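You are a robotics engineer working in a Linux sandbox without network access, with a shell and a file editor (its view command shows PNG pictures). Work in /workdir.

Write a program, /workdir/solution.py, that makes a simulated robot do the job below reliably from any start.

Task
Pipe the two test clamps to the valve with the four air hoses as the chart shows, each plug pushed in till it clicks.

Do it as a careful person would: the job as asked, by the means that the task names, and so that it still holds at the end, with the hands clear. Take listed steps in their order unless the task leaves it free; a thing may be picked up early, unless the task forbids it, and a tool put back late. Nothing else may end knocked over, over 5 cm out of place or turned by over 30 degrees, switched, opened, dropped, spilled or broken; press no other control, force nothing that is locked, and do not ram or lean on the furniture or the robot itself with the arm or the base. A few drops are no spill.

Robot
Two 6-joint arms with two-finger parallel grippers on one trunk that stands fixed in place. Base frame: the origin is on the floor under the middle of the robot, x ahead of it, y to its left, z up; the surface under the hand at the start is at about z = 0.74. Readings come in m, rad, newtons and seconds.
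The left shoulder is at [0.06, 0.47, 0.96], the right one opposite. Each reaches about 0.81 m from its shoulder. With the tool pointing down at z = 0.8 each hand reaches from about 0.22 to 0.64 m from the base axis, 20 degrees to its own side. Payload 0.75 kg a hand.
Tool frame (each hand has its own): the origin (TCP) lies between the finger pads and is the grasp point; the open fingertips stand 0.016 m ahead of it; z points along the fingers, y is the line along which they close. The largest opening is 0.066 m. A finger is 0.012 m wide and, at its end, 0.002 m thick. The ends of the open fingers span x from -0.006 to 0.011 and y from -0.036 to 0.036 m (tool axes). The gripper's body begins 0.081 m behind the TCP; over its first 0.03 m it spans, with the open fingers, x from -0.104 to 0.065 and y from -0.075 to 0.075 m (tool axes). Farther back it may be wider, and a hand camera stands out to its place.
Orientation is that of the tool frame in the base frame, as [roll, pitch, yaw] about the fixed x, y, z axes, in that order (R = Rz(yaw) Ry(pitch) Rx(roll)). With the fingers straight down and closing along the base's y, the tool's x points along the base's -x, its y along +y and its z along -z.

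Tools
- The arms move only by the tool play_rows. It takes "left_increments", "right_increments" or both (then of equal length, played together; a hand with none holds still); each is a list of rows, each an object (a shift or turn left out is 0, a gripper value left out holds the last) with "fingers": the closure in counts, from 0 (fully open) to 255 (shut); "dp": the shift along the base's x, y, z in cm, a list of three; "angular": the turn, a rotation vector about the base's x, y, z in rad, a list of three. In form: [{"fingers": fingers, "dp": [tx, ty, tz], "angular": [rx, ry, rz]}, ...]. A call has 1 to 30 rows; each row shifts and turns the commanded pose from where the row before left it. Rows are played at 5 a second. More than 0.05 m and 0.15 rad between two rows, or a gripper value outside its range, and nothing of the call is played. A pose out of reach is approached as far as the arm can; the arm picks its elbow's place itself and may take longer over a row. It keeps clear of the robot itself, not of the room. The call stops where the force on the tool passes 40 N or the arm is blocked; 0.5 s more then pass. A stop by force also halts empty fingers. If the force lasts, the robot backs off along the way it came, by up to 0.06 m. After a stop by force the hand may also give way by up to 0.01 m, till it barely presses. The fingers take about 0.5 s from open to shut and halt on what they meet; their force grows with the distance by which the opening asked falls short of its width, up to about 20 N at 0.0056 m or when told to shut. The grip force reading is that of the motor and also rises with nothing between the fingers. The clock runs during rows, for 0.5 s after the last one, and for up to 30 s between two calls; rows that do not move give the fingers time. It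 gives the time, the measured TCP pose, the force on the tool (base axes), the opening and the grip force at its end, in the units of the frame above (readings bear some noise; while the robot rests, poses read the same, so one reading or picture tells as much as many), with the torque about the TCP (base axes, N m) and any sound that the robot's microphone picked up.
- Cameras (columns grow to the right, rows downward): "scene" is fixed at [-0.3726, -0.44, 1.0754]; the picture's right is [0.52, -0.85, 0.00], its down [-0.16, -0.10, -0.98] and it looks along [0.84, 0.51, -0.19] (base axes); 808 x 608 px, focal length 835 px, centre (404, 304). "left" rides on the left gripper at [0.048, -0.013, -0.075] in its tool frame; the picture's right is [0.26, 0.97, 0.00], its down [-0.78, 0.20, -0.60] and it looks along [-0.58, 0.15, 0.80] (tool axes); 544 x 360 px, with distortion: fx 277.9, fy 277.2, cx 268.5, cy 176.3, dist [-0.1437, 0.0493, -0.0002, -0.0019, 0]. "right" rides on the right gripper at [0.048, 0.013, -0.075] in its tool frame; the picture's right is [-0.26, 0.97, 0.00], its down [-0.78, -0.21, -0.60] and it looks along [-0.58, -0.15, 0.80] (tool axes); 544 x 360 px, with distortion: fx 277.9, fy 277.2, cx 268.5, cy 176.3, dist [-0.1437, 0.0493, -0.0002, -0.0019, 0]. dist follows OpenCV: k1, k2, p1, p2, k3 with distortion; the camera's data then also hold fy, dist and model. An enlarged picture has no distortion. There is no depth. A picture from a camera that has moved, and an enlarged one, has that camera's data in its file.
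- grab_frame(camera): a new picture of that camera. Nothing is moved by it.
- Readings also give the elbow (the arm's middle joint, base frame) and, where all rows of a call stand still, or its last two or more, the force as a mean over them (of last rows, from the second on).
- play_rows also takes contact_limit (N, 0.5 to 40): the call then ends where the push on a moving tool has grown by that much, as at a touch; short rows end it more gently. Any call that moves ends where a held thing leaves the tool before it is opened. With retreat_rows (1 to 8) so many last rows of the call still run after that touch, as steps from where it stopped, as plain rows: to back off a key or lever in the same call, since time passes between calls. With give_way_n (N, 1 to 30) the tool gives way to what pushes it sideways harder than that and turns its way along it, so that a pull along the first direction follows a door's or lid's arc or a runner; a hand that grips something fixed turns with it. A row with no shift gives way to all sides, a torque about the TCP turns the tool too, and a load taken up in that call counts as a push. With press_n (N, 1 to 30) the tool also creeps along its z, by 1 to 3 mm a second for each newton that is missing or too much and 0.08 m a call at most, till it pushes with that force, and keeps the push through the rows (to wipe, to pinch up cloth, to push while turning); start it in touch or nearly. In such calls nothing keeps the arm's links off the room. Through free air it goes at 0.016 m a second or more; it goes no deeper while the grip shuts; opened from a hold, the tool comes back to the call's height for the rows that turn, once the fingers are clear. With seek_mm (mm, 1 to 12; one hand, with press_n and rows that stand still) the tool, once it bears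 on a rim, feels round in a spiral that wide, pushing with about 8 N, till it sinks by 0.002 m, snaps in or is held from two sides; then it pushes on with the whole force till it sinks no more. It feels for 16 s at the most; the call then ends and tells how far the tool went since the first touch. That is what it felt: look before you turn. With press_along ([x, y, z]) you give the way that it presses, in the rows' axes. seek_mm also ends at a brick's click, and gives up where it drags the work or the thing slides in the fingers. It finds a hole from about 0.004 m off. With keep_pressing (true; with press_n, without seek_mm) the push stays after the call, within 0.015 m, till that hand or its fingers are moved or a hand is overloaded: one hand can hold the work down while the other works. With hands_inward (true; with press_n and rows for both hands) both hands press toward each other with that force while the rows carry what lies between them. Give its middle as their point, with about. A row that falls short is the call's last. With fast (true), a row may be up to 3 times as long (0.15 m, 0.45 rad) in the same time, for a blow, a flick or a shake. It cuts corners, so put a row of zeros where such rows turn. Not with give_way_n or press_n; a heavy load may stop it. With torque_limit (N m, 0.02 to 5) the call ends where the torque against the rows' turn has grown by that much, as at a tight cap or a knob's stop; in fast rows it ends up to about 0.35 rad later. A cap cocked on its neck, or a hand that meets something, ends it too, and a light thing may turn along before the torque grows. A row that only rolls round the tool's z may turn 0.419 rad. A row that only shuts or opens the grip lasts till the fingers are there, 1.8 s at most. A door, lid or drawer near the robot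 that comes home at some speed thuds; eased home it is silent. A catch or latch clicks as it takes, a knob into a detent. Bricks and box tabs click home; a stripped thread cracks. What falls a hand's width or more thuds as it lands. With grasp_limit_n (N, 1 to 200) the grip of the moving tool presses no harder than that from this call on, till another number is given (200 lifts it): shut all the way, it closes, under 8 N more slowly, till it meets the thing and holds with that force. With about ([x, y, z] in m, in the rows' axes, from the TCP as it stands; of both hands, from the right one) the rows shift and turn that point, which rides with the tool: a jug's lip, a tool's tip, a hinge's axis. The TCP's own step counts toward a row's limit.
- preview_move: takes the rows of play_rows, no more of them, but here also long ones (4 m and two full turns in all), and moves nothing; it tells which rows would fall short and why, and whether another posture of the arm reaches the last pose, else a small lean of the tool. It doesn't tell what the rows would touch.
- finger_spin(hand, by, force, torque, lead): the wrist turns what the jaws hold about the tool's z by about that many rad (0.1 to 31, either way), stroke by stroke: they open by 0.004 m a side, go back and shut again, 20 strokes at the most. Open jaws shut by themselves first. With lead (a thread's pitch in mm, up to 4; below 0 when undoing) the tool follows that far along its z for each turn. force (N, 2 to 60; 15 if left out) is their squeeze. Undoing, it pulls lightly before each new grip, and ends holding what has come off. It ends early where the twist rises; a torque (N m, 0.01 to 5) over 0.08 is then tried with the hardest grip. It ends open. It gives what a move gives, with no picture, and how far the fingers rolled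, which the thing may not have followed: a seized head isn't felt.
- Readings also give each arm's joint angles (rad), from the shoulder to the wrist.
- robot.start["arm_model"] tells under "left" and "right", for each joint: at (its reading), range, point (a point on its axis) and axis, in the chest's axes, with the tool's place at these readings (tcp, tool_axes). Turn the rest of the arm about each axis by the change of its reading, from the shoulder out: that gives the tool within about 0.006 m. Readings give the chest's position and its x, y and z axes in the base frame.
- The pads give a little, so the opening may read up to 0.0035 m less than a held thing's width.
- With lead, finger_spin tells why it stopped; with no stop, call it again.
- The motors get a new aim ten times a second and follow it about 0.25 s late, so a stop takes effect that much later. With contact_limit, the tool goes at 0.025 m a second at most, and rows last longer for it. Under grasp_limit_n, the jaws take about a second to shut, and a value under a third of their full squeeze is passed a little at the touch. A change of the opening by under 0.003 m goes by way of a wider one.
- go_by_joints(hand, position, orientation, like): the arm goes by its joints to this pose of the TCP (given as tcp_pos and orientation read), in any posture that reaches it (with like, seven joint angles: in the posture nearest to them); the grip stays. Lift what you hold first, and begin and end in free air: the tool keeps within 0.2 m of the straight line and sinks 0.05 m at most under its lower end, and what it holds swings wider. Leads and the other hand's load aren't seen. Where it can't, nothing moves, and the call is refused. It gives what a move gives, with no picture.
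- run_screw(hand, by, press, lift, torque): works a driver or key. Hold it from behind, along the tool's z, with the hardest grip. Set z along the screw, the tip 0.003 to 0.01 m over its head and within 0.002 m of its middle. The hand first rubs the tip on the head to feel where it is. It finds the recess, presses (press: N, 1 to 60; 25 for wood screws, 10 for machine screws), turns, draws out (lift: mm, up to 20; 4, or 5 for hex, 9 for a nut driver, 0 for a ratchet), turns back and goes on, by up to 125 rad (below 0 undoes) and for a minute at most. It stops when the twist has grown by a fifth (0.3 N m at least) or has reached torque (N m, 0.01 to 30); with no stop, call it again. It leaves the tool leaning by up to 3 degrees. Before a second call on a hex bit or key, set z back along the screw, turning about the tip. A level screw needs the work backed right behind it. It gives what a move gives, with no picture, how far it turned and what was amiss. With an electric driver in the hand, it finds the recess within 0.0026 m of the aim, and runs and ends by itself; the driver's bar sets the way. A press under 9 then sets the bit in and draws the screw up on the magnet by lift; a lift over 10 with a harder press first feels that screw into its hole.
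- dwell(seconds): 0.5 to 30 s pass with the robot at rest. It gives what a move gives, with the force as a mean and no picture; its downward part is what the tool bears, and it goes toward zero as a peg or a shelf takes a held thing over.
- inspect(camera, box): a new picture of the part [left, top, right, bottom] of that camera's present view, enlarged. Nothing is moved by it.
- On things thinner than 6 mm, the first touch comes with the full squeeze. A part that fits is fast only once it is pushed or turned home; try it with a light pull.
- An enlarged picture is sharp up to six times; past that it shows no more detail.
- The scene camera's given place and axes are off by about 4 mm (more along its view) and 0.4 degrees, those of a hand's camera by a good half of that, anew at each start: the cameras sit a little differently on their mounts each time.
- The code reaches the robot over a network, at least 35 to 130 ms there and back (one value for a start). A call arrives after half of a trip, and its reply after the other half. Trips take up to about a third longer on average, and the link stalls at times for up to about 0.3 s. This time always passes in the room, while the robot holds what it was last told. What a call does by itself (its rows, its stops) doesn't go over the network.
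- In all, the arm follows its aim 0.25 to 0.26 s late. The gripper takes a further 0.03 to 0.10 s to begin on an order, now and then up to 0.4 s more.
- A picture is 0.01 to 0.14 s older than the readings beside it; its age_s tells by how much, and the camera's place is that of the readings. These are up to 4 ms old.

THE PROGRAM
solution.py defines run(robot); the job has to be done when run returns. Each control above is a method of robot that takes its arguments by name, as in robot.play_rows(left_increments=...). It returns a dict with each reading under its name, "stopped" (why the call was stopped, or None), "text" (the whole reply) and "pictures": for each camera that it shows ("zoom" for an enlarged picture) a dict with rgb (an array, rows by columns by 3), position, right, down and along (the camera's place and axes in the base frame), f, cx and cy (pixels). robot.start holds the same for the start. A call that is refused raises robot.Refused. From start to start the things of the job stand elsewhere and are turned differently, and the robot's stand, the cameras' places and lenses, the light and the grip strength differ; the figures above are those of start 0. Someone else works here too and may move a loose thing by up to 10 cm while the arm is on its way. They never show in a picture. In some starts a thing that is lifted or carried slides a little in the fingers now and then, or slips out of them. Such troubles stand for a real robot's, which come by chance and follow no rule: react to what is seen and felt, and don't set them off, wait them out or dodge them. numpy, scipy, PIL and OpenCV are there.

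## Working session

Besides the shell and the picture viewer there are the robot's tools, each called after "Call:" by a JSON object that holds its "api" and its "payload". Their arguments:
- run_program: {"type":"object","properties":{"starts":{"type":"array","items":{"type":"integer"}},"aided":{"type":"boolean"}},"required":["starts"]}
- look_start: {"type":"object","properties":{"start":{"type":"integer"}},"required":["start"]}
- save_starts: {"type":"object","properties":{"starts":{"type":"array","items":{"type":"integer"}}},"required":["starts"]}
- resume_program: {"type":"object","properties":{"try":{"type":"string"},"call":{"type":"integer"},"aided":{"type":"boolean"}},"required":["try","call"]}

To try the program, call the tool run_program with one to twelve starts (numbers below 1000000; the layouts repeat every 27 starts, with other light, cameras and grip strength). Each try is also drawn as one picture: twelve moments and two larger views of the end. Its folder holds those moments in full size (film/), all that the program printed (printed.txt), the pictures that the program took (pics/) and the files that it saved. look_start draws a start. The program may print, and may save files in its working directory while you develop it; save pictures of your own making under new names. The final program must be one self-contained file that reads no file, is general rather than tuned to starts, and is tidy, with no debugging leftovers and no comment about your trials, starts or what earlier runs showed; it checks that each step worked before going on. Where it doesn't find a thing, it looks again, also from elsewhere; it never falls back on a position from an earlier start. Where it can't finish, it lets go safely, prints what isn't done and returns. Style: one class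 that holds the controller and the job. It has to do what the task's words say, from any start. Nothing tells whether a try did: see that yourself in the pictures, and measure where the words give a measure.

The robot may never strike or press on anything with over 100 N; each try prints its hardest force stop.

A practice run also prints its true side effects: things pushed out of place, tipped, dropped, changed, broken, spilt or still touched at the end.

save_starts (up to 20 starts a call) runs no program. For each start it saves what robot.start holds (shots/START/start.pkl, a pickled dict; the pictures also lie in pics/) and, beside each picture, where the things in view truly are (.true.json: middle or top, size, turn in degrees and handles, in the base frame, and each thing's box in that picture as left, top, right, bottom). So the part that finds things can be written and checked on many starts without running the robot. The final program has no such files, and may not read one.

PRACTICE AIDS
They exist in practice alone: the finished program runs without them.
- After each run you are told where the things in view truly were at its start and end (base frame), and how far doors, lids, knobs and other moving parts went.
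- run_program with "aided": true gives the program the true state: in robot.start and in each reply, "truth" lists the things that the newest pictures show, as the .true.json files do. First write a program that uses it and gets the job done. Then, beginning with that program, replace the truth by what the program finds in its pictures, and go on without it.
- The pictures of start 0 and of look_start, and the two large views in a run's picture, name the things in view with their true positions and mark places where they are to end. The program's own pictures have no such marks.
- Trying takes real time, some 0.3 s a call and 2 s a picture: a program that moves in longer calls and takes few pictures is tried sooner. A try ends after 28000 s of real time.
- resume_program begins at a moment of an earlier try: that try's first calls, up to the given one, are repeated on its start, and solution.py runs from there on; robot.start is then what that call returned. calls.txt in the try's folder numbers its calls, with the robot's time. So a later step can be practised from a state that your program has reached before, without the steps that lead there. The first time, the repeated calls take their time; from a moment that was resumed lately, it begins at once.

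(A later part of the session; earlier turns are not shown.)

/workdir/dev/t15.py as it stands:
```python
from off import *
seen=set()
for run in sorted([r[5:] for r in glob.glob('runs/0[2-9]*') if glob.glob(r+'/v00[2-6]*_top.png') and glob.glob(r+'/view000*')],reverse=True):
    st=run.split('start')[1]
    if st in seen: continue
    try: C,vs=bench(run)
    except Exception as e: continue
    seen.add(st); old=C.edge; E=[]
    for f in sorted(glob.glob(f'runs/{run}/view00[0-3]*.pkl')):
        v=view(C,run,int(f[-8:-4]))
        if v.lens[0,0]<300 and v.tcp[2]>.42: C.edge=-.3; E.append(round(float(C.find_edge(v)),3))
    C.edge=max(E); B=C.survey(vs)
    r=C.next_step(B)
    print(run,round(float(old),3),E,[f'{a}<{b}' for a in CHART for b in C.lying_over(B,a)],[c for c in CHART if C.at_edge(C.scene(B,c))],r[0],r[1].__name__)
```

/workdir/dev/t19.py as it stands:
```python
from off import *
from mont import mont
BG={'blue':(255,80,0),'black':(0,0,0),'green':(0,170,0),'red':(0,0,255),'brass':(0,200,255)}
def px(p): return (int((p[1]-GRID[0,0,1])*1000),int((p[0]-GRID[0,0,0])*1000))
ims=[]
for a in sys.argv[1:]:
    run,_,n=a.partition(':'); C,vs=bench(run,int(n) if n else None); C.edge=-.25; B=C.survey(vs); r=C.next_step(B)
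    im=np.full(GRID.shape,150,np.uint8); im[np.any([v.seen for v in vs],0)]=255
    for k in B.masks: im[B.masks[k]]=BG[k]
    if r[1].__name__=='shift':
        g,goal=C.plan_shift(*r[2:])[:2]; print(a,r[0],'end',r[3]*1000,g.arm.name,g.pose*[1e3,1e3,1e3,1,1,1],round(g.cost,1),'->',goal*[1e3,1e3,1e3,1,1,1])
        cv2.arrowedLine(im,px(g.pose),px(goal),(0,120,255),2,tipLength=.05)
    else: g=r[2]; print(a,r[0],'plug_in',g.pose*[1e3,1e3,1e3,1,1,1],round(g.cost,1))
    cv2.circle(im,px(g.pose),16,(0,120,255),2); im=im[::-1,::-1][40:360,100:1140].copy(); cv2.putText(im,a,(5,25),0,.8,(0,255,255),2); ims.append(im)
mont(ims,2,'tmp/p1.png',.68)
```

```bash
cd /workdir; sed -n 820,1200p prog.py
```

```text
            if not seen:
                misses += 1
            elif length(seen.pose[:3] - grip.pose[:3]) < 0.014 and abs(wrap(seen.pose[3:] - grip.pose[3:])).max() < 12:
                return seen
            if misses > 2:
                break
            grip = seen or grip
        raise RuntimeError(f"no hold on the {colour} hose where it was seen")

    def touch_down(self, arm, pose, on_bench):
        """Comes down along the fingers in short steps till their tips touch the bench.

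        A hand that leans sideways keeps pressing, so that it sinks while the fingers shut.
        """
        forces = []
        for distance in [0.036, 0.026, 0.018, 0.012, 0.008, 0.005, 0.002, -0.001] + [-0.004, -0.007] * on_bench:
            sag = arm.sag
            self.move(arm, drawn_back(pose, distance))
            forces.append(arm.force[2])
            if distance < 0.015 and forces[-1] > np.median(forces[1:4]) + 7:
                arm.sag = sag
                if abs(pose[5]) < 12:
                    self.move(arm, drawn_back(self.pose(arm), 0.001))
                return

    def take(self, grip, colour):
        """Comes down over the spot till the fingertips touch the bench, and shuts the fingers."""
        arm = grip.arm
        self.tried_spots.append(grip.spot.place)
        grip = self.home_in(grip, colour)
        self.set_fingers(arm, grip.opening)
        self.touch_down(arm, grip.pose, bool(grip.spot.place[2] < 0.01))
        self.set_fingers(arm, 0)
        self.check_hold(arm, grip.spot.radius)
        arm.put_down = drawn_back(self.pose(arm), 0.003)
        clear = shifted(self.pose(arm), np.r_[-grip.spot.covered * along(grip.spot.heading), 0])
        self.move(arm, shifted(clear, [0, 0, 0.008]), shifted(clear, [0, 0, 0.04]))
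        self.check_hold(arm, grip.spot.radius)
        self.tried_spots.pop()
        return grip

    @staticmethod
    def check_hold(arm, radius):
        if not -0.0045 < arm.gap - 2 * radius < 0.001:
            raise RuntimeError(f"the {arm.name} fingers do not hold what they should")

    @staticmethod
    def over_bench(pose):
        """The nearest pose in which a hand can turn freely in front of the rig."""
        return np.r_[min(pose[0], -0.09), pose[1], max(pose[2], 0.075), pose[3:]]

    def let_go(self, arm):
        self.set_fingers(arm, max(arm.gap, 0.004) + 0.01)
        arm.put_down = None
        self.move(arm, drawn_back(self.pose(arm), 0.03))
        self.move(arm, drawn_back(self.pose(arm), 0.1))

    def plan_shift(self, scene, end):
        """The grip and goal that leave the end of the hose best placed for the arm that fits it.

        Also gives whether the hand then faces away from that end.
        """
        def beyond(values, limit):
            return 100 * np.maximum(values - limit, 0)

        arm, side, legs = scene.arm, scene.arm.side, self.legs()
        nearest = max(self.edge + 0.08, STAND_FRONT + 0.117 - self.origin[0])
        goals = np.array(list(product(np.arange(-0.06, nearest - 0.04, -0.02), np.arange(-0.15, 0.56, 0.02) * side,
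                                      np.array([65, 90, 115]) * side)))
        places, headings, ones = goals[:, :2], goals[:, 2], np.ones(len(goals))
        clearance = cv2.distanceTransform((~scene.others).astype(np.uint8), cv2.DIST_L2, 5) / 1000
        spots = [spot for spot in scene.plugs + scene.bits if length(spot.place - end) < 0.3]
        best = (np.inf, None, None)
        for grip in [grip for each in self.arms for grip in self.grips(each, scene, spots, False)]:
            spot, trail = grip.spot, length(end - grip.spot.place)
            ahead = along(spot.heading) @ (end - spot.place)[:2]
            forwards = spot.heading + 180 * (ahead < 0)
            swing, way = wrap(headings - forwards), places - spot.place[:2]
            turned = self.unwound(grip.arm, grip.pose)[3] + swing
            landing = places + trail * along(headings)
            picks = np.c_[landing, 0.016 * ones, headings, TILT * ones, 0 * ones]
            drops = np.c_[places, (grip.pose[2] + 0.004) * ones, turned, grip.pose[4] * ones, 0 * ones]
            cost = (grip.cost + (grip.arm is not arm) + 12 * trail + 20 * (trail - abs(ahead))
                    + 4 * length(way) + abs(swing) / 60 + 2 * self.failures_at(spot)
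                    + beyond(self.overreach(arm, picks), -0.03) + beyond(-length(landing - end[:2]), -0.04)
                    + beyond(landing[:, 0], -0.07) / 3 + beyond(-landing[:, 0], -nearest) / 2
                    + beyond(-sample(clearance, landing), -0.03) + beyond(-sample(clearance, places), -0.02) / 2)
            cost += 4 * sum(under_loop(colour, landing) for colour in CHART if colour != scene.colour)
            crossed = (legs - spot.place[1]) * (landing[:, 1:] - legs) > 0
            in_the_air = np.interp(places[:, :1], [-0.16, -0.06], [0, 0.15])
            cost += (crossed * beyond(in_the_air, abs(landing[:, 1:] - legs))).max(1, initial=0)
            if ((legs - spot.place[1]) * (end[1] + 0.03 * along(forwards)[1] - legs) > 0).any():
                cost += beyond(way @ along(forwards), -0.06)
            possible = (self.overreach(grip.arm, drops) < 0) & (abs(turned - heading_of(self.to_wrist(grip.arm, drops))) < TWIST)
            if scene.anchors:
                possible &= length(drops[:, :3] - scene.anchors[0]) < self.leash(scene, spot, end)
                cost += 150 * trail * length(places - self.at_ease(scene, HOSE_LENGTH - trail))
            else:
                rear = places - min(HOSE_LENGTH - trail, 0.12 + trail) * along(headings)
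                cost += beyond(-way @ along(forwards), 0) / 8 + beyond(-rear[:, 0], -nearest)
            better = np.flatnonzero(possible & (cost < best[0]))
            for choice in better[np.argsort(cost[better])]:
                if not self.collides(drops[choice]):
                    best = (cost[choice], grip, drops[choice], abs(wrap(grip.pose[3] - forwards)) > 90)
                    break
        if best[1] is None:
            raise RuntimeError(f"the {scene.colour} hose offers no hold")
        return best[1:]

    def failures_at(self, spot):
        return sum(length(spot.place - tried) < 0.025 for tried in self.tried_spots)

    @staticmethod
    def at_ease(scene, distance):
        """Where a hose that curves outwards from its fitted plug lies at this distance along it."""
        bend = min(distance / BEND_RADIUS, np.radians(105))
        way = BEND_RADIUS * np.array([-np.sin(bend), 1 - np.cos(bend)]) + (distance - BEND_RADIUS * bend) * along(75)
        return scene.anchors[0][:2] + way * [1, scene.arm.side]

    @staticmethod
    def leash(scene, spot, end):
        """How far from its fitted plug this spot of a hose may be taken without drawing it taut."""
        return max(HOSE_LENGTH - length(end - spot.place) - 0.1, 0.88 * length(spot.place - scene.anchors[0]))

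    def shift(self, scene, end):
        """Carries the end of a hose to a free place within its arm's reach.

        A hose curls as it slides, so it is laid out anew if its tail has swung to the bench's edge.
        """
        planned, goal, backwards = self.plan_shift(scene, end)
        arm = self.take(planned, scene.colour).arm
        lift = [0, 0, min(0.04 + 0.55 * length(end - planned.spot.place), 0.16)]
        path = np.array([self.over_bench(shifted(pose, lift)) for pose in (arm.put_down, goal)])
        if end[0] < self.edge:
            path[1, 0] = -0.09
        for anchor in scene.anchors:
            ways = path[:, :3] - anchor
            room = np.sqrt(np.maximum(self.leash(scene, planned.spot, end) ** 2 - ways[:, 2] ** 2, 0.06 ** 2))
            path[:, :2] = anchor[:2] + ways[:, :2] * np.minimum(room / length(ways[:, :2]), 1)[:, None]
        self.move(arm, *path, pace=0.018)
        self.move(arm, goal, pace=0.018)
        for _ in range(LAYINGS):
            if scene.anchors or not self.hangs_over(arm, scene.colour):
                break
            self.lay_out(arm, 0 if arm is scene.arm else -0.1 * arm.side, backwards)
            self.move(arm, shifted(self.pose(arm), [-0.01, 0, -0.025]))
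        self.let_go(arm)

    def lay_out(self, arm, y, backwards=False):
        """Lifts the whole hose by the end in hand and lays it down from its tail to this y.

        A hose that trails towards the middle is first drawn out from under the others.
        """
        pose, laying = self.pose(arm), shifted(LAYING * arm.mirror, [0, y, 0])
        pose[2] = max(pose[2], DRAWING[0, 2])
        if backwards:
            laying[:, 3:5] = laying[:, 3:5] * [1, -1] + [180, 0]
            lifting = [np.r_[pose[:2], 0.3, pose[3], 0, 0], np.r_[laying[0, :4], 0, 0]]
        elif wrap(pose[3]) * arm.side > 30:
            lifting = [way for way in DRAWING * arm.mirror if (way[1] - pose[1]) * arm.side > 0] + [HANGING * arm.mirror]
        else:
            lifting = [np.r_[pose[:2] - 0.1 * along(pose[3]), 0.3, pose[3], 45, 0]]
        self.move(arm, pose, *lifting, laying[0], pace=0.02)
        self.listen(self.robot.dwell(seconds=3))
        self.move(arm, *laying[1:], pace=0.02)

    def hangs_over(self, arm, colour):
        """Whether the hose in hand comes to the bench's edge, as the other hand sees it."""
        other, views = self.arms[arm.side > 0], []
        for pose, rows in zip(LOOKOUTS, (WHOLE, HOVER)):
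            self.move(other, pose * other.mirror, pace=0.035)
            views.append(self.picture(other, rows))
        return any(self.top_view(view).masks[colour][GRID[..., 0] < self.edge + 0.03].sum() > 50 for view in views)

    # ---- Plugging in ----

    def measure_held(self, arm, colour, expected, last):
        """Where the plug is in the fingers ([x, y, z, tilt, skew]) and where the port is."""
        view = self.picture(arm, SLIT)
        maps = self.material_maps(view, colour)

        def parts(x):
            return plug_parts(view.tcp + view.tool @ x[:3], view.tool @ plug_axis(x)) + port_parts(x[5:])

        spread = np.array([0.004, 0.0015, 0.001, 4, 1, 0.003, 0.003, 0.003])
        return fit_outline(view, maps, parts, last, expected, spread)[0]

    @staticmethod
    def in_line(layout, roll, distance):
        """The pose that has the plug on the port's axis with its tip this far before the port."""
        pose = np.array([0, 0, 0, 0, layout[3], roll], float)
        pose[:3] = layout[5:] - [distance, 0, 0] - tool_axes(pose) @ (layout[:3] + NOSE * plug_axis(layout))
        return pose

    def mouth(self, arm, layout):
        """The pose that has the plug's tip at the port, leaning no more than the arm's reach demands."""
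        for roll in -arm.side * np.arange(31):
            if self.overreach(arm, self.in_line(layout, roll, -0.02)) < 0:
                break
        return shifted(self.in_line(layout, roll, 0), arm.bias)

    def line_up(self, arm, colour, expected, layout, aim):
        """Brings the plug's tip just before the port, measuring both on the way."""
        mouth = shifted(self.mouth(arm, layout), aim)
        self.move(arm, shifted(mouth, [-0.036, 0, 0]))
        for distance in (0.028, 0.019, 0.005):
            for _ in range(6):
                rest = mouth[0] - self.pose(arm)[0]
                if rest > distance:
                    self.advance(arm, mouth, 0.001 + rest / 8)
            if distance > 0.01:
                self.check_hold(arm, SLEEVE_RADIUS)
                layout = self.measure_held(arm, colour, expected, layout)
                mouth = shifted(self.mouth(arm, layout), aim)
        if layout[0] > 0.009 or self.collides(shifted(mouth, [SEATED - 0.008, 0, 0])):
            raise RuntimeError(f"the {colour} plug has shifted in the fingers")
        return layout, mouth

    def push(self, arm, mouth):
        """Pushes along the port's axis, ever harder, till the plug clicks or sticks. Gives the depth."""
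        free, force, depth = arm.force[0], 0, self.pose(arm)[0] - mouth[0]
        self.heard = ""
        while not self.clicked() and depth < 0.02 and force < (13 if depth < ENTERED else 45):
            before = depth
            if force:
                self.press(arm, mouth, force)
            else:
                self.advance(arm, mouth, 0.0015, learn=False)
            depth, resistance = self.pose(arm)[0] - mouth[0], free - arm.force[0]
            if depth - before < 0.001 or (not force and resistance > 3):
                force += 3
            if length(arm.force) > 32 or (depth < ENTERED and resistance > 11):
                break
        if self.clicked():
            self.press(arm, mouth, min(force, 12))
        self.aim(arm, [arm.q + arm.sag])
        return depth

    def clicked(self):
        return self.heard.rfind("snap") > self.heard.rfind("pop")

    def push_from_behind(self, arm, mouth, layout):
        """Takes hold of a plug that is half in behind its sleeve, where the fingers cannot slide, and pushes."""
        behind = shifted(mouth, [layout[0] - 0.022, 0, -0.004])
        self.set_fingers(arm, 0.02)
        self.move(arm, shifted(behind, [0.002, 0, 0]))
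        self.advance(arm, behind, 0.003)
        self.advance(arm, behind, 0.002)
        self.set_fingers(arm, 0)
        if arm.gap > 0.003:
            self.push(arm, behind)

    def insert(self, arm, colour, name):
        """Pushes the plug in hand into its port till it clicks."""
        layout = expected = np.r_[0.002, 0, 0.011, TILT, 0, PORTS[name]]
        before = shifted(self.mouth(arm, layout), [-0.043, 0, 0])
        self.move(arm, before)
        for aim in AIMS * [1, arm.side, 1]:
            layout, mouth = self.line_up(arm, colour, expected, layout, aim)
            entered = self.push(arm, mouth) > ENTERED
            if self.clicked():
                arm.bias += np.clip(aim + (self.pose(arm) - mouth)[:3], -0.002, 0.002) * [0, 0.4, 0.4]
            elif entered:
                self.push_from_behind(arm, mouth, layout)
            if entered or self.clicked():
                break
        if not self.clicked():
            raise RuntimeError(f"the {colour} plug does not click into {name}")

    def plug_in(self, grip, colour):
        arm = self.take(grip, colour).arm
        name = next(name for name in CHART[colour] if name not in self.fitted)
        if self.ports_fitted(colour):
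            self.move(arm, self.over_bench(self.pose(arm)), self.over_bench(np.r_[PORTS[name], 0, TILT, 0]))
        else:
            for _ in range(LAYINGS):
                self.lay_out(arm, PORTS[name][1])
                self.move(arm, np.r_[LAYING[-1, 0], PORTS[name][1], LAYING[-1, 2], 0, TILT, 0], pace=0.012)
                arm.put_down = shifted(SET_ASIDE * arm.mirror, [0, PORTS[name][1], 0])
                if not self.hangs_over(arm, colour):
                    break
        self.insert(arm, colour, name)
        self.fitted.add(name)
        self.heights, self.tries[colour] = self.obstacles(), 0
        self.let_go(arm)

    # ---- The job ----

    def put_back(self, arm):
        if arm.put_down is not None and arm.gap > 0.002:
            above, pose = shifted(arm.put_down, [0, 0, 0.04]), self.pose(arm)
            self.move(arm, np.r_[min(pose[0], -0.06), pose[1:]], self.over_bench(pose), self.over_bench(above))
            self.move(arm, above, arm.put_down)

    def recover(self):
        """Lays down what a hand still holds and lifts both hands clear."""
        for arm in self.arms:
            if not self.attempt(self.put_back, arm):
                self.attempt(self.put_back, arm)
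            if arm.gap < 0.05:
                self.attempt(self.let_go, arm)

    def exposure(self, scene):
        """How close (0 to 1) a hose lies to the bench's edge."""
        x = np.sort(GRID[scene.own][:, 0])
        return np.interp(x[50] - self.edge, [0.04, 0.08], [1, 0]) if len(x) > 50 else 0

    @staticmethod
    def hinders(scene, other):
        """Whether this hose, once fitted, is in the way of taking or moving the other one."""
        if other is scene or other.end is None or scene.anchors:
            return False
        if other.arm is scene.arm and not other.grips and scene.colour not in other.upper:
            return True
        return bool(under_loop(scene.colour, other.end))

    def next_step(self, bench):
        """The colour, method and arguments of the most promising step.

        A hose that is begun is finished first, then come those at the bench's edge, and of crossed
        hoses the upper one. Ends that are or will be out of reach are moved before loops cover them.
        """
        scenes = [self.scene(bench, colour) for colour in CHART if len(self.ports_fitted(colour)) < 2]
        for scene in scenes:
            scene.end, scene.upper = self.loose_end(scene), self.lying_over(bench, scene.colour)
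            scene.grips, scene.exposure = self.grips(scene.arm, scene, scene.plugs, True), self.exposure(scene)
        options = []
        for order, scene in enumerate(scenes):
            rank = order / 2 + 1.5 * self.tries[scene.colour] - 40 * len(scene.anchors)
            rank -= 10 * max(other.exposure for other in scenes if other is scene or scene.colour in other.upper)
            rank += 8 * sum(other.colour in scene.upper for other in scenes)
            hindrance = 7 * any(self.hinders(scene, other) for other in scenes)
            for grip in scene.grips:
                cost = grip.cost + 2 * self.failures_at(grip.spot) + 2.5 * (grip.spot.heading * scene.arm.side < 0)
                options.append((rank + cost + hindrance, scene.colour, self.plug_in, grip, scene.colour))
            if scene.end is not None:
                threatened = any(self.hinders(other, scene) for other in scenes)
                cost = 4.5 + hindrance * (not threatened) if scene.grips else -2
                options.append((rank + cost, scene.colour, self.shift, scene, scene.end))
        if not options:
            raise RuntimeError("no loose hose is in sight")
        return min(options, key=lambda option: option[0])[1:]

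    def do_step(self, variant):
        bench = self.overview(variant)
        self.finished = len(self.fitted) == len(PORTS)
        if not self.finished:
            colour, step, *arguments = self.next_step(bench)
            self.tries[colour] += 1
            step(*arguments)

    def attempt(self, step, *arguments):
        """Whether the step went through."""
        try:
            step(*arguments)
            return True
        except (RuntimeError, self.robot.Refused) as setback:
            print(f"Setback: {setback}.")
            return False

    def pipe(self):
        setbacks = 0
        for _ in range(ROUNDS):
            if not self.attempt(self.do_step, setbacks):
                setbacks += 1
                self.recover()
            if self.finished:
                break

    def work(self):
        if any(self.attempt(self.find_rig, variant) for variant in range(len(ELSEWHERE))):
            self.pipe()
        for arm in self.arms:
            self.attempt(self.park, arm)
        missing = [f"{colour} into {name}" for colour in CHART for name in CHART[colour] if name not in self.fitted]
        print(f"Not done: {', '.join(missing)}." if missing else "All eight plugs have clicked in.")


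def run(robot):
    Piping(robot).work()
```

```bash
cd /workdir; cat dev/tracer.py; cat dev/off.py; cat dev/sm.py; cat src/stub.py; sed -i 's/\[c for c in CHART if C.at_edge(C.scene(B,c))\]/{c:round(float(C.exposure(C.scene(B,c))),1) for c in CHART if C.exposure(C.scene(B,c))>0}/' dev/t15.py; time python3 dev/t19.py 060_start76:38 060_start63:38 060_start80:38 060_start78:38 060_start79:38 060_start81:38
```

```text
"""dev harness: runs prog.Piping with logging, overlays, snapshots"""
import sys,os,time,pickle,traceback,importlib
sys.path[:0]=['/workdir','/workdir/dev']
import prog
from prog import *
np.set_printoptions(precision=1,suppress=True,linewidth=220)
BG={'blue':(255,80,0),'black':(0,0,0),'green':(0,170,0),'red':(0,0,255),'brass':(0,200,255)}
MM=np.array([1000,1000,1000,1,1,1])
def px(p): return (int((p[1]-GRID[0,0,1])*1000),int((p[0]-GRID[0,0,0])*1000))
class Rec:
    def __init__(s,robot,n=0): s._r=robot; s.start=robot.start; s.Refused=robot.Refused; s.log=[]; s.n=n; s.truth=[]; s.rgb=None
    def __getattr__(s,k):
        f=getattr(s._r,k)
        def g(**kw):
            r=f(**kw); s.n+=1
            if r.get('pictures'): s.rgb=list(r['pictures'].values())[0]['rgb']; s.truth=r.get('truth') or []
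            t=r.get('text','')
            for l in t.split('\n'):
                if l.startswith('stops so far'): continue
                if 'heard' in l: P('   HEARD',l)
                elif k not in('inspect','grab_frame') and not l.startswith(('time:','left_','right_','chest ','left joints allow','right joints allow','stopped in')): P('   TEXT',l)
            if 'out of reach' in t: P('   JOINTS',r['left_joint angles'],r['right_joint angles'])
            if r.get('stopped'): P('   STOPPED',r['stopped'])
            return r
        return g
OUT=None; RB=None; CAP=5
def P(*a):
    if OUT: print(f'[{RB.n}]',*a,file=OUT,flush=True)
def overlay(view,parts,col,im):
    k=im.shape[1]/view.light.shape[1]
    for m,pts in parts:
        cv2.polylines(im,[cv2.convexHull(np.rint(((project(view,pts)+.5)*k-.5)*16).astype(np.int32))],True,col,1,cv2.LINE_AA,4)
SHARE=[0]
_fit=prog.fit_outline
def fit(view,maps,parts_of,start,*a,**k):
    r=_fit(view,maps,parts_of,start,*a,**k); x=r[0]; SHARE[0]=r[1]
    if OUT:
        im=np.ascontiguousarray(view.rgb[...,::-1]); overlay(view,parts_of(start),(0,255,255),im); overlay(view,parts_of(x),(255,0,255),im)
        cv2.putText(im,'%.2f'%r[1],(480,20),0,.6,(255,255,255),2); cv2.imwrite(f'v{RB.n:04d}_fit.jpg',im)
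    return r
prog.fit_outline=fit
class T(Piping):
    def picture(s,arm,*a,**k):
        v=super().picture(arm,*a,**k); v.rgb=s.robot.rgb; v.n=s.robot.n; v.truth=s.robot.truth
        pickle.dump(v if 0 else dict(q=v.q,gap=v.gap,arm=arm.name,lens=v.lens,tcp=v.tcp,tool=v.tool,place=v.place,axes=v.axes,bench=arm.bench,eye=arm.eye,eye_axes=arm.eye_axes,truth=v.truth,origin=s.origin,frame=s.frame,rgb=v.rgb),open(f'view{v.n:04d}.pkl','wb'))
        return v
    def true_plugs(s,view,colour):
        return [((np.array(t['centre'])-s.origin)@s.frame,t['yaw']+90) for t in view.truth if t['name']==colour+' hose plug']
    def find_rig(s,*a):
        super().find_rig(*a); P('eyes',[(a.mount-a.eye)*1000 for a in s.arms]); P('rig',s.origin*1000,heading_of(s.frame[:,0]).round(1),'edge',s.edge,[np.degrees(a.offset) for a in s.arms],[np.round(a.bench,2) for a in s.arms])
    def survey(s,views):
        B=super().survey(views); B.views=views
        im=np.full(GRID.shape,150,np.uint8); im[np.any([v.seen for v in views],0)]=255
        for n in B.masks: im[B.masks[n]]=BG[n]
        for p in B.plugs: cv2.line(im,px(p.place),px(p.place[:2]+.05*along(p.heading)),(255,0,255),2)
        if len(views)>1: s._im=im; s._imn=s.robot.n; s.save()
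        return B
    def overview(s,*a):
        s.snap(); P('ROUND t',round(s.reply['time']),'fitted',len(s.fitted)); return super().overview(*a)
    def save(s): cv2.imwrite(f'v{s._imn:04d}_top.png',s._im[::-1,::-1][40:])
    def scene(s,B,colour,*a,**k):
        S=super().scene(B,colour,*a,**k); views=B.views
        if len(views)>1:
            for p in S.bits: cv2.circle(s._im,px(p.place),1,(0,255,255),-1)
            s.save()
        else: cv2.imwrite(f'v{s.robot.n:04d}_near.jpg',views[0].rgb[...,::-1])
        P('  scene',colour,len(views),[(np.round(p.place[:2]*1000),int(p.heading),round(float(p.score),2)) for p in S.plugs],len(S.bits),'| true',list({(*np.round(p[:3]*1000).astype(int).tolist(),int(wrap(h))) for v in views for p,h in s.true_plugs(v,colour)}))
        return S
    def plan_shift(s,*a,**k):
        P('  end',a[1]*1000); t=time.time(); r=super().plan_shift(*a,**k); g,goal=r[:2]
        P('  tow plan',g.arm.name,'r',g.spot.radius,g.pose*MM,'open',round(g.opening*1000),'cost',round(g.cost,2),'->',goal*MM,round(time.time()-t,1))
        cv2.arrowedLine(s._im,px(g.pose),px(goal),(0,120,255),2,tipLength=.05); s.save(); return r
    def look_closely(s,*a,**k):
        g=super().look_closely(*a,**k); P('  close',*((g.pose*MM,'open',round(g.opening*1000),'cost',round(g.cost,2)) if g else ['NONE'])); return g
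    def take(s,grip,*a,**k):
        cv2.circle(s._im,px(grip.pose),16,(0,120,255),2); s.save(); P(' take',grip.arm.name,grip.spot.radius,grip.pose*MM,'cost',round(grip.cost,2)); g=super().take(grip,*a,**k)
        P('  taken err',(drawn_back(grip.arm.put_down,-.003)-g.pose)*MM,'gap',round(grip.arm.gap*1000,1),'grip',s.reply[grip.arm.name+'_gripper_force']); return g
    def measure_held(s,arm,*a,**k):
        t=time.time(); r=super().measure_held(arm,*a,**k); P('  held',r[:5]*[1000,1000,1000,1,1],'port',r[5:]*1000,'pose',s.pose(arm)*MM,'gap',round(arm.gap*1000,1),'share %.2f'%SHARE[0]); return r
    def aim(s,arm,aims,*a,**k):
        super().aim(arm,aims,*a,**k)
        if getattr(s,'_td',None) is not None: s._td.append((round(float(s.pose(arm)[2]-s._ref[2])*1000,1),round(float(arm.force[2]),1)))
        if getattr(s,'_verbose',0): P('     ',(s.pose(arm)-s.unwound(arm,s._ref))*MM,'F',arm.force,'gap',round(arm.gap*1000,1),'tip',s.true_tip(arm))
    def true_tip(s,arm):
        tcp=s.origin+s.frame@s.pose(arm)[:3]
        ts=[t for t in s.reply.get('truth') or [] if 'plug' in t['name'] and length(np.array(t['centre'])-tcp)<0.025]
        if not ts: return None
        t=ts[0]; o=np.array([min((.435,.485,.535),key=lambda v:abs(v-s.origin[0])),min((-.04,.01,.06),key=lambda v:abs(v-s.origin[1])),.74])
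        c=np.array(t['centre']); port=min(ROW+o,key=lambda p:length(p-c)); h=wrap(t['yaw']+90)
        return np.r_[(c+np.r_[.0285*along(h),0]-port)*1000,h]
    def verbose(s,f,*a,**k):
        s._verbose=1
        try: return f(*a,**k)
        finally: s._verbose=0
    def touch_down(s,arm,pose,*a,**k):
        s._ref=pose; n=s.robot.n; s._td=[]
        try: return super().touch_down(arm,pose,*a,**k)
        finally: P('  down in',s.robot.n-n,s._td); s._td=None
    def push(s,arm,mouth,*a,**k):
        s._ref=mouth; P('  push from',(s.pose(arm)-mouth)*MM,'mouth',mouth*MM,'F',arm.force); r=s.verbose(super().push,arm,mouth,*a,**k); P('  pushed',s.clicked(),round(r*1000,1),'bias',arm.bias*1000); return r
    def let_go(s,arm,*a,**k):
        P('  let go',arm.name,s.pose(arm)*MM,'gap',round(arm.gap*1000,1)); super().let_go(arm,*a,**k)
    def attempt(s,step,*a):
        def logged(*a):
            try: step(*a)
            except RuntimeError as e: P('  RECOVER',repr(e)); raise
        return super().attempt(logged,*a)
    def next_step(s,*a):
        r=super().next_step(*a); P('ATTEMPT',r[1].__name__,[r[0]]+([next(n for n in CHART[r[0]] if n not in s.fitted)] if r[1].__name__=='plug_in' else [])); return r
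    def lying_over(s,m,a):
        r=super().lying_over(m,a)
        if r: P('  under',a,r)
        return r
    def lay_out(s,*a):
        super().lay_out(*a); s.shot('laid')
    def find_fingertips(s,*a):
        super().find_fingertips(*a); P('  tips share %.2f'%SHARE[0])
    def move(s,arm,*a,**k):
        super().move(arm,*a,**k)
        e=(s.pose(arm)-s.unwound(arm,s.within_reach(arm,a[-1])))*MM
        if abs(e[:3]).max()>22 or abs(e[3:]).max()>6: P('   OFF',arm.name,e,'at',a[-1]*MM,'sag',np.degrees(arm.sag))
    def hangs_over(s,*a):
        r=super().hangs_over(*a); cv2.imwrite(f'v{s.robot.n:04d}_look.jpg',s.robot.rgb[...,::-1]); P('  HANGS' if r else '  tail fine'); return r
    def recover(s,*a):
        super().recover(*a); s._setbacks=getattr(s,'_setbacks',0)+1
        if s._setbacks>=CAP: raise SystemError('cap')
    def push_from_behind(s,*a):
        P('  BEHIND'); super().push_from_behind(*a)
    def shot(s,tag=''):
        r=s.robot.grab_frame(camera='scene'); cv2.imwrite(f'v{s.robot.n:04d}_scene.jpg',r['pictures']['scene']['rgb'][...,::-1])
        P('  shot',tag,[(t['name'].split()[0],*np.round(((np.array(t['centre'])-s.origin)@s.frame)*1000).astype(int).tolist(),int(wrap(t['yaw']+90))) for t in r.get('truth') or [] if 'plug' in t['name']])
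    def tail(s,colour,arm):
        r=s.robot.grab_frame(camera='scene'); cv2.imwrite(f'v{s.robot.n:04d}_scene.jpg',r['pictures']['scene']['rgb'][...,::-1]); p=s.pose(arm)
        ts=[((np.array(t['centre'])-s.origin)@s.frame,t) for t in r.get('truth') or [] if t['name']==colour+' hose plug']
        return [(*np.round(c*1000).astype(int).tolist(),int(wrap(t['yaw']+90)),t.get('tilt')) for c,t in ts if length(c-p[:3])>0.04]
    def snap(s):
        d={k:v for k,v in s.__dict__.items() if k not in('robot','sightings','_im')}; d['reply']={k:v for k,v in d['reply'].items() if k!='pictures'}
        pickle.dump(d,open(f'snap{s.robot.n}.pkl','wb'))
def main(robot,script=None,resume=None):
    global OUT,RB
    OUT=open('out.txt','w'); RB=Rec(robot,resume[1] if resume else 0); t0=time.time()
    try:
        if resume:
            C=T.__new__(T); C.__dict__.update(pickle.load(open(f'/workdir/runs/{resume[0]}/snap{resume[1]}.pkl','rb'))); C.robot=RB; C.sightings=[]; C.__dict__.setdefault('popped',False); C.__dict__.setdefault('finished',False)
            for a in C.arms: a.__dict__.setdefault('mount',a.eye); a.__dict__.setdefault('limits',(np.array([[-3.05433, 3.05433], [-1.81514, 1.22173], [0.03491, 3.10669], [-3.05433, 3.05433], [-1.8326, 2.19911], [-3.05433, 3.05433]])+[.1,-.1]).T)
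        else: C=T(RB)
        script(C) if script else C.work()
        P('END fitted',len(C.fitted),'t',C.reply['time'],'real',round(time.time()-t0)); print('fitted',len(C.fitted))
    except BaseException:
        P(traceback.format_exc()); print(traceback.format_exc()[-600:])
"""offline: rebuild controller + views from a run"""
import sys,glob,pickle,re; sys.path[:0]=['/workdir','/workdir/dev']
from prog import *
from t10 import load
np.set_printoptions(precision=1,suppress=True,linewidth=200)
def ctl(run,n=None):
    ns=sorted(int(re.findall(r'snap(\d+)',f)[0]) for f in glob.glob(f'runs/{run}/snap*.pkl')); k=ns[0] if n is None else max(i for i in ns if i<n)
    C=Piping.__new__(Piping); C.__dict__.update(pickle.load(open(f'runs/{run}/snap{k}.pkl','rb'))); return C
def view(C,run,n):
    v=load(f'runs/{run}/view{n:04d}.pkl'); v.arm=C.arms[v.arm=='right']; return C.locate(v)
def bench(run,n=None):
    n=n or int(sorted(glob.glob(f'runs/{run}/v*_top.png'))[0][-12:-8]); C=ctl(run,n)
    return C,[view(C,run,j) for j in range(n-3,n+1)]
import sys,glob,re
# one-line story per run
for run in sorted(glob.glob('/workdir/runs/'+sys.argv[1]+'*'),key=lambda r:int(r.split('start')[-1])):
    o=[]; last=''
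    for l in open(run+'/out.txt'):
        m=re.match(r'\[(\d+)\]',l); n=m.group(1) if m else ''
        m=re.search(r"ATTEMPT (\w+) \[(.*)\]",l)
        if m: a=m.group(2).replace("'",'').split(', '); o.append(f"{n}:"+('~'+a[0] if m.group(1)=='shift' else a[-1].replace(' ','')))
        m=re.match(r"\[\d+\]       \[ *(\S+).*F \[ *(\S+)",l)
        if m: last=m.groups()
        if 'HEARD' in l: o.append('(%d,%d)'%tuple(round(float(x)) for x in last) if 'snap' in l and 0 else '' if 'snap' in l else '<'+l.split('heard:')[-1].strip()+'>')
        if 'pushed' in l: o.append(('' if 'True' in l else 'FAIL')+'(%d,%d)'%tuple(round(float(x)) for x in last))
        if 'RECOVER' in l: o.append('!'+l.split('Error')[-1].strip()[6:70])
        if 'HANGS' in l: o.append('HANGS')
        if 'BEHIND' in l: o.append('BEHIND')
        if 'close NONE' in l: o.append('?')
        if 'END' in l: o.append(l.split(']')[-1].strip())
        if 'Error' in l and 'RECOVER' not in l: o.append(l.strip()[:100])
    print(run.split('/')[-1],' '.join(x for x in o if x))
import sys; sys.path[:0]=['/workdir','/workdir/dev']
import tracer
def run(robot): tracer.main(robot)
060_start76:38 green plug_in [-183.3 -198.    18.6  -92.    25.    -8. ] 0.3
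060_start63:38 red end [-157.  -280.     7.5] right [-156.8 -282.    16.   -84.     0.     0. ] 0.0 -> [-120. -350.   20.  -90.    0.    0.]
060_start80:38 red end [-184.  -223.     7.5] right [-184.1 -225.    16.   -92.     0.     0. ] 0.0 -> [-140. -310.   20.  -90.    0.    0.]
060_start78:38 red end [-180.  -274.     7.5] right [-180.1 -276.    16.   -92.     0.     0. ] 0.0 -> [-140. -370.   20.  -90.    0.    0.]
060_start79:38 red end [-223.  -204.     7.5] right [-217.4 -206.2   19.7  -92.     0.   -25. ] 2.8 -> [-100.  -310.    23.7  -90.     0.     0. ]
060_start81:38 red plug_in [-153.2 -372.8   17.   -84.    25.     0. ] 0.0
real	0m23.162s
user	0m25.383s
sys	0m0.591s
```

View /workdir/tmp/p1.png

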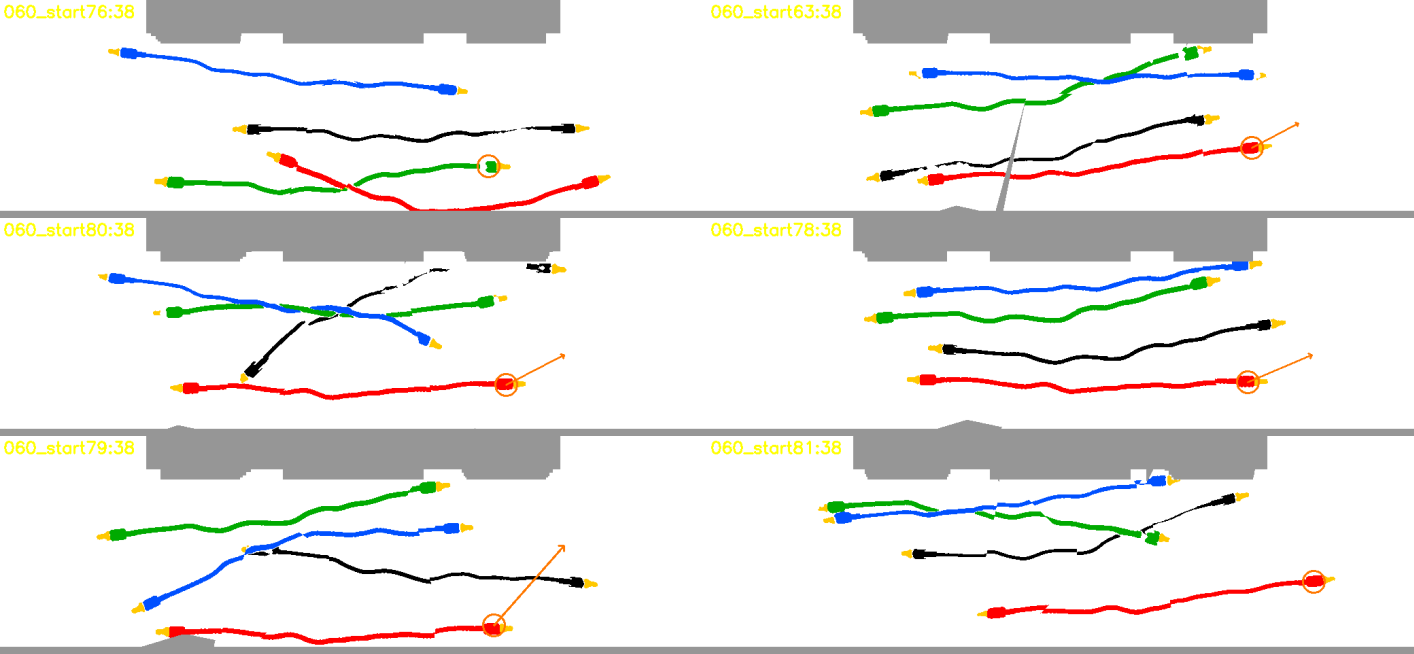

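```bash
cd /workdir; time python3 dev/t15.py 2>&1 | cut -c1-200
```

```text
060_start81 -0.251 [-0.253, -0.249] ['black<green', 'green<blue'] {'red': 0.9} red plug_in
060_start80 -0.25 [-0.251, -0.25] ['black<blue', 'blue<green', 'green<black', 'green<blue'] {'red': 0.9} red shift
060_start79 -0.254 [-0.254, -0.254] [] {'red': 1.0, 'blue': 0.4} red shift
060_start78 -0.25 [-0.25, -0.25] [] {'red': 0.6} red shift
060_start76 -0.253 [-0.252, -0.255] ['green<red'] {'red': 1.0, 'green': 1.0} green plug_in
060_start74 -0.25 [-0.249, -0.252] [] {'red': 0.0, 'green': 0.3} black shift
060_start71 -0.252 [-0.255, -0.25] [] {'red': 1.0, 'green': 0.3} red shift
060_start69 -0.252 [-0.255, -0.25] ['black<green', 'black<red', 'blue<black'] {'black': 0.1, 'red': 1.0} red shift
060_start64 -0.25 [-0.251, -0.249] ['black<blue', 'red<green'] {'red': 0.9, 'green': 0.4} green shift
060_start63 -0.252 [-0.251, -0.253] ['green<blue'] {'black': 0.8, 'red': 1.0} red shift
060_start62 -0.252 [-0.25, -0.255] [] {'red': 1.0} red plug_in
060_start61 -0.25 [-0.247, -0.253] ['black<green', 'black<blue'] {'red': 1.0} red plug_in
055_start47 -0.25 [-0.247, -0.254] [] {'red': 0.1, 'green': 0.3} black shift
052_start4 -0.252 [-0.251, -0.254] [] {'red': 0.2} black shift
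052_start26 -0.25 [-0.252, -0.247] ['black<blue', 'blue<green', 'green<black', 'green<blue'] {'black': 0.0, 'red': 1.0} red shift
052_start25 -0.255 [-0.256, -0.254] [] {'red': 1.0, 'blue': 0.5} red shift
052_start24 -0.252 [-0.252, -0.251] [] {'red': 0.7} red shift
052_start10 -0.25 [-0.249, -0.252] ['black<blue', 'red<green'] {'red': 0.8, 'green': 0.3} green shift
052_start0 -0.254 [-0.254, -0.254] ['black<green', 'green<blue'] {'red': 0.9} red plug_in
051_start23 -0.25 [-0.248, -0.252] [] {'red': 1.0, 'green': 0.7} red shift
051_start22 -0.252 [-0.252, -0.252] ['green<red'] {'red': 1.0, 'green': 1.0} black plug_in
051_start19 -0.25 [-0.249, -0.251] ['blue<black'] {'red': 1.0} red plug_in
051_start17 -0.253 [-0.253, -0.253] [] {'red': 1.0, 'green': 0.2} red shift
050_start5 -0.247 [-0.252, -0.247] ['black<blue', 'red<green', 'red<black', 'red<blue', 'green<black'] {'black': 1.0, 'red': 0.7, 'blue': 0.3, 'green': 1.0} blue shift
050_start18 -0.21 [-0.248, -0.251] ['red<green', 'green<red'] {'red': 0.7} black shift
050_start15 -0.23 [-0.251, -0.249] ['black<green', 'black<red', 'blue<black'] {'black': 0.1, 'red': 1.0} red shift
050_start14 -0.199 [-0.25, -0.252] ['green<black'] {'red': 1.0} red shift
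050_start13 -0.248 [-0.258, -0.248] [] {'red': 1.0, 'green': 0.2} red shift
048_start12 -0.209 [-0.246, -0.253] ['black<blue', 'blue<green', 'green<black'] {'red': 1.0} red plug_in
048_start11 -0.253 [-0.254, -0.251] [] {'red': 1.0, 'green': 1.0} green plug_in
048_start1 -0.252 [-0.254, -0.254] [] {'red': 0.3} green shift
035_start9 -0.252 [-0.25, -0.251] ['green<blue'] {'black': 0.8, 'red': 1.0} red shift
035_start7 -0.245 [-0.244, -0.255] ['black<green', 'black<blue'] {'red': 1.0} red plug_in
035_start6 -0.254 [-0.252, -0.252] ['blue<black'] {'red': 1.0, 'green': 0.4} red shift
035_start2 -0.25 [-0.253, -0.248] [] {'red': 1.0, 'green': 0.4} red shift
030_start8 -0.25 [-0.247, -0.255] [] {'red': 1.0} red plug_in
030_start3 -0.247 [-0.246, -0.257] [] {'red': 1.0} red plug_in
real	1m31.517s
user	1m55.338s
sys	0m4.526s
```

```bash
cd /workdir; cp src/stub.py solution.py; cp prog.py src/prog_061.py; df -h /workdir | tail -1; du -sh runs
```

```text
/dev/vda        252G   11G   71G  14% /
9.3G	runs
```

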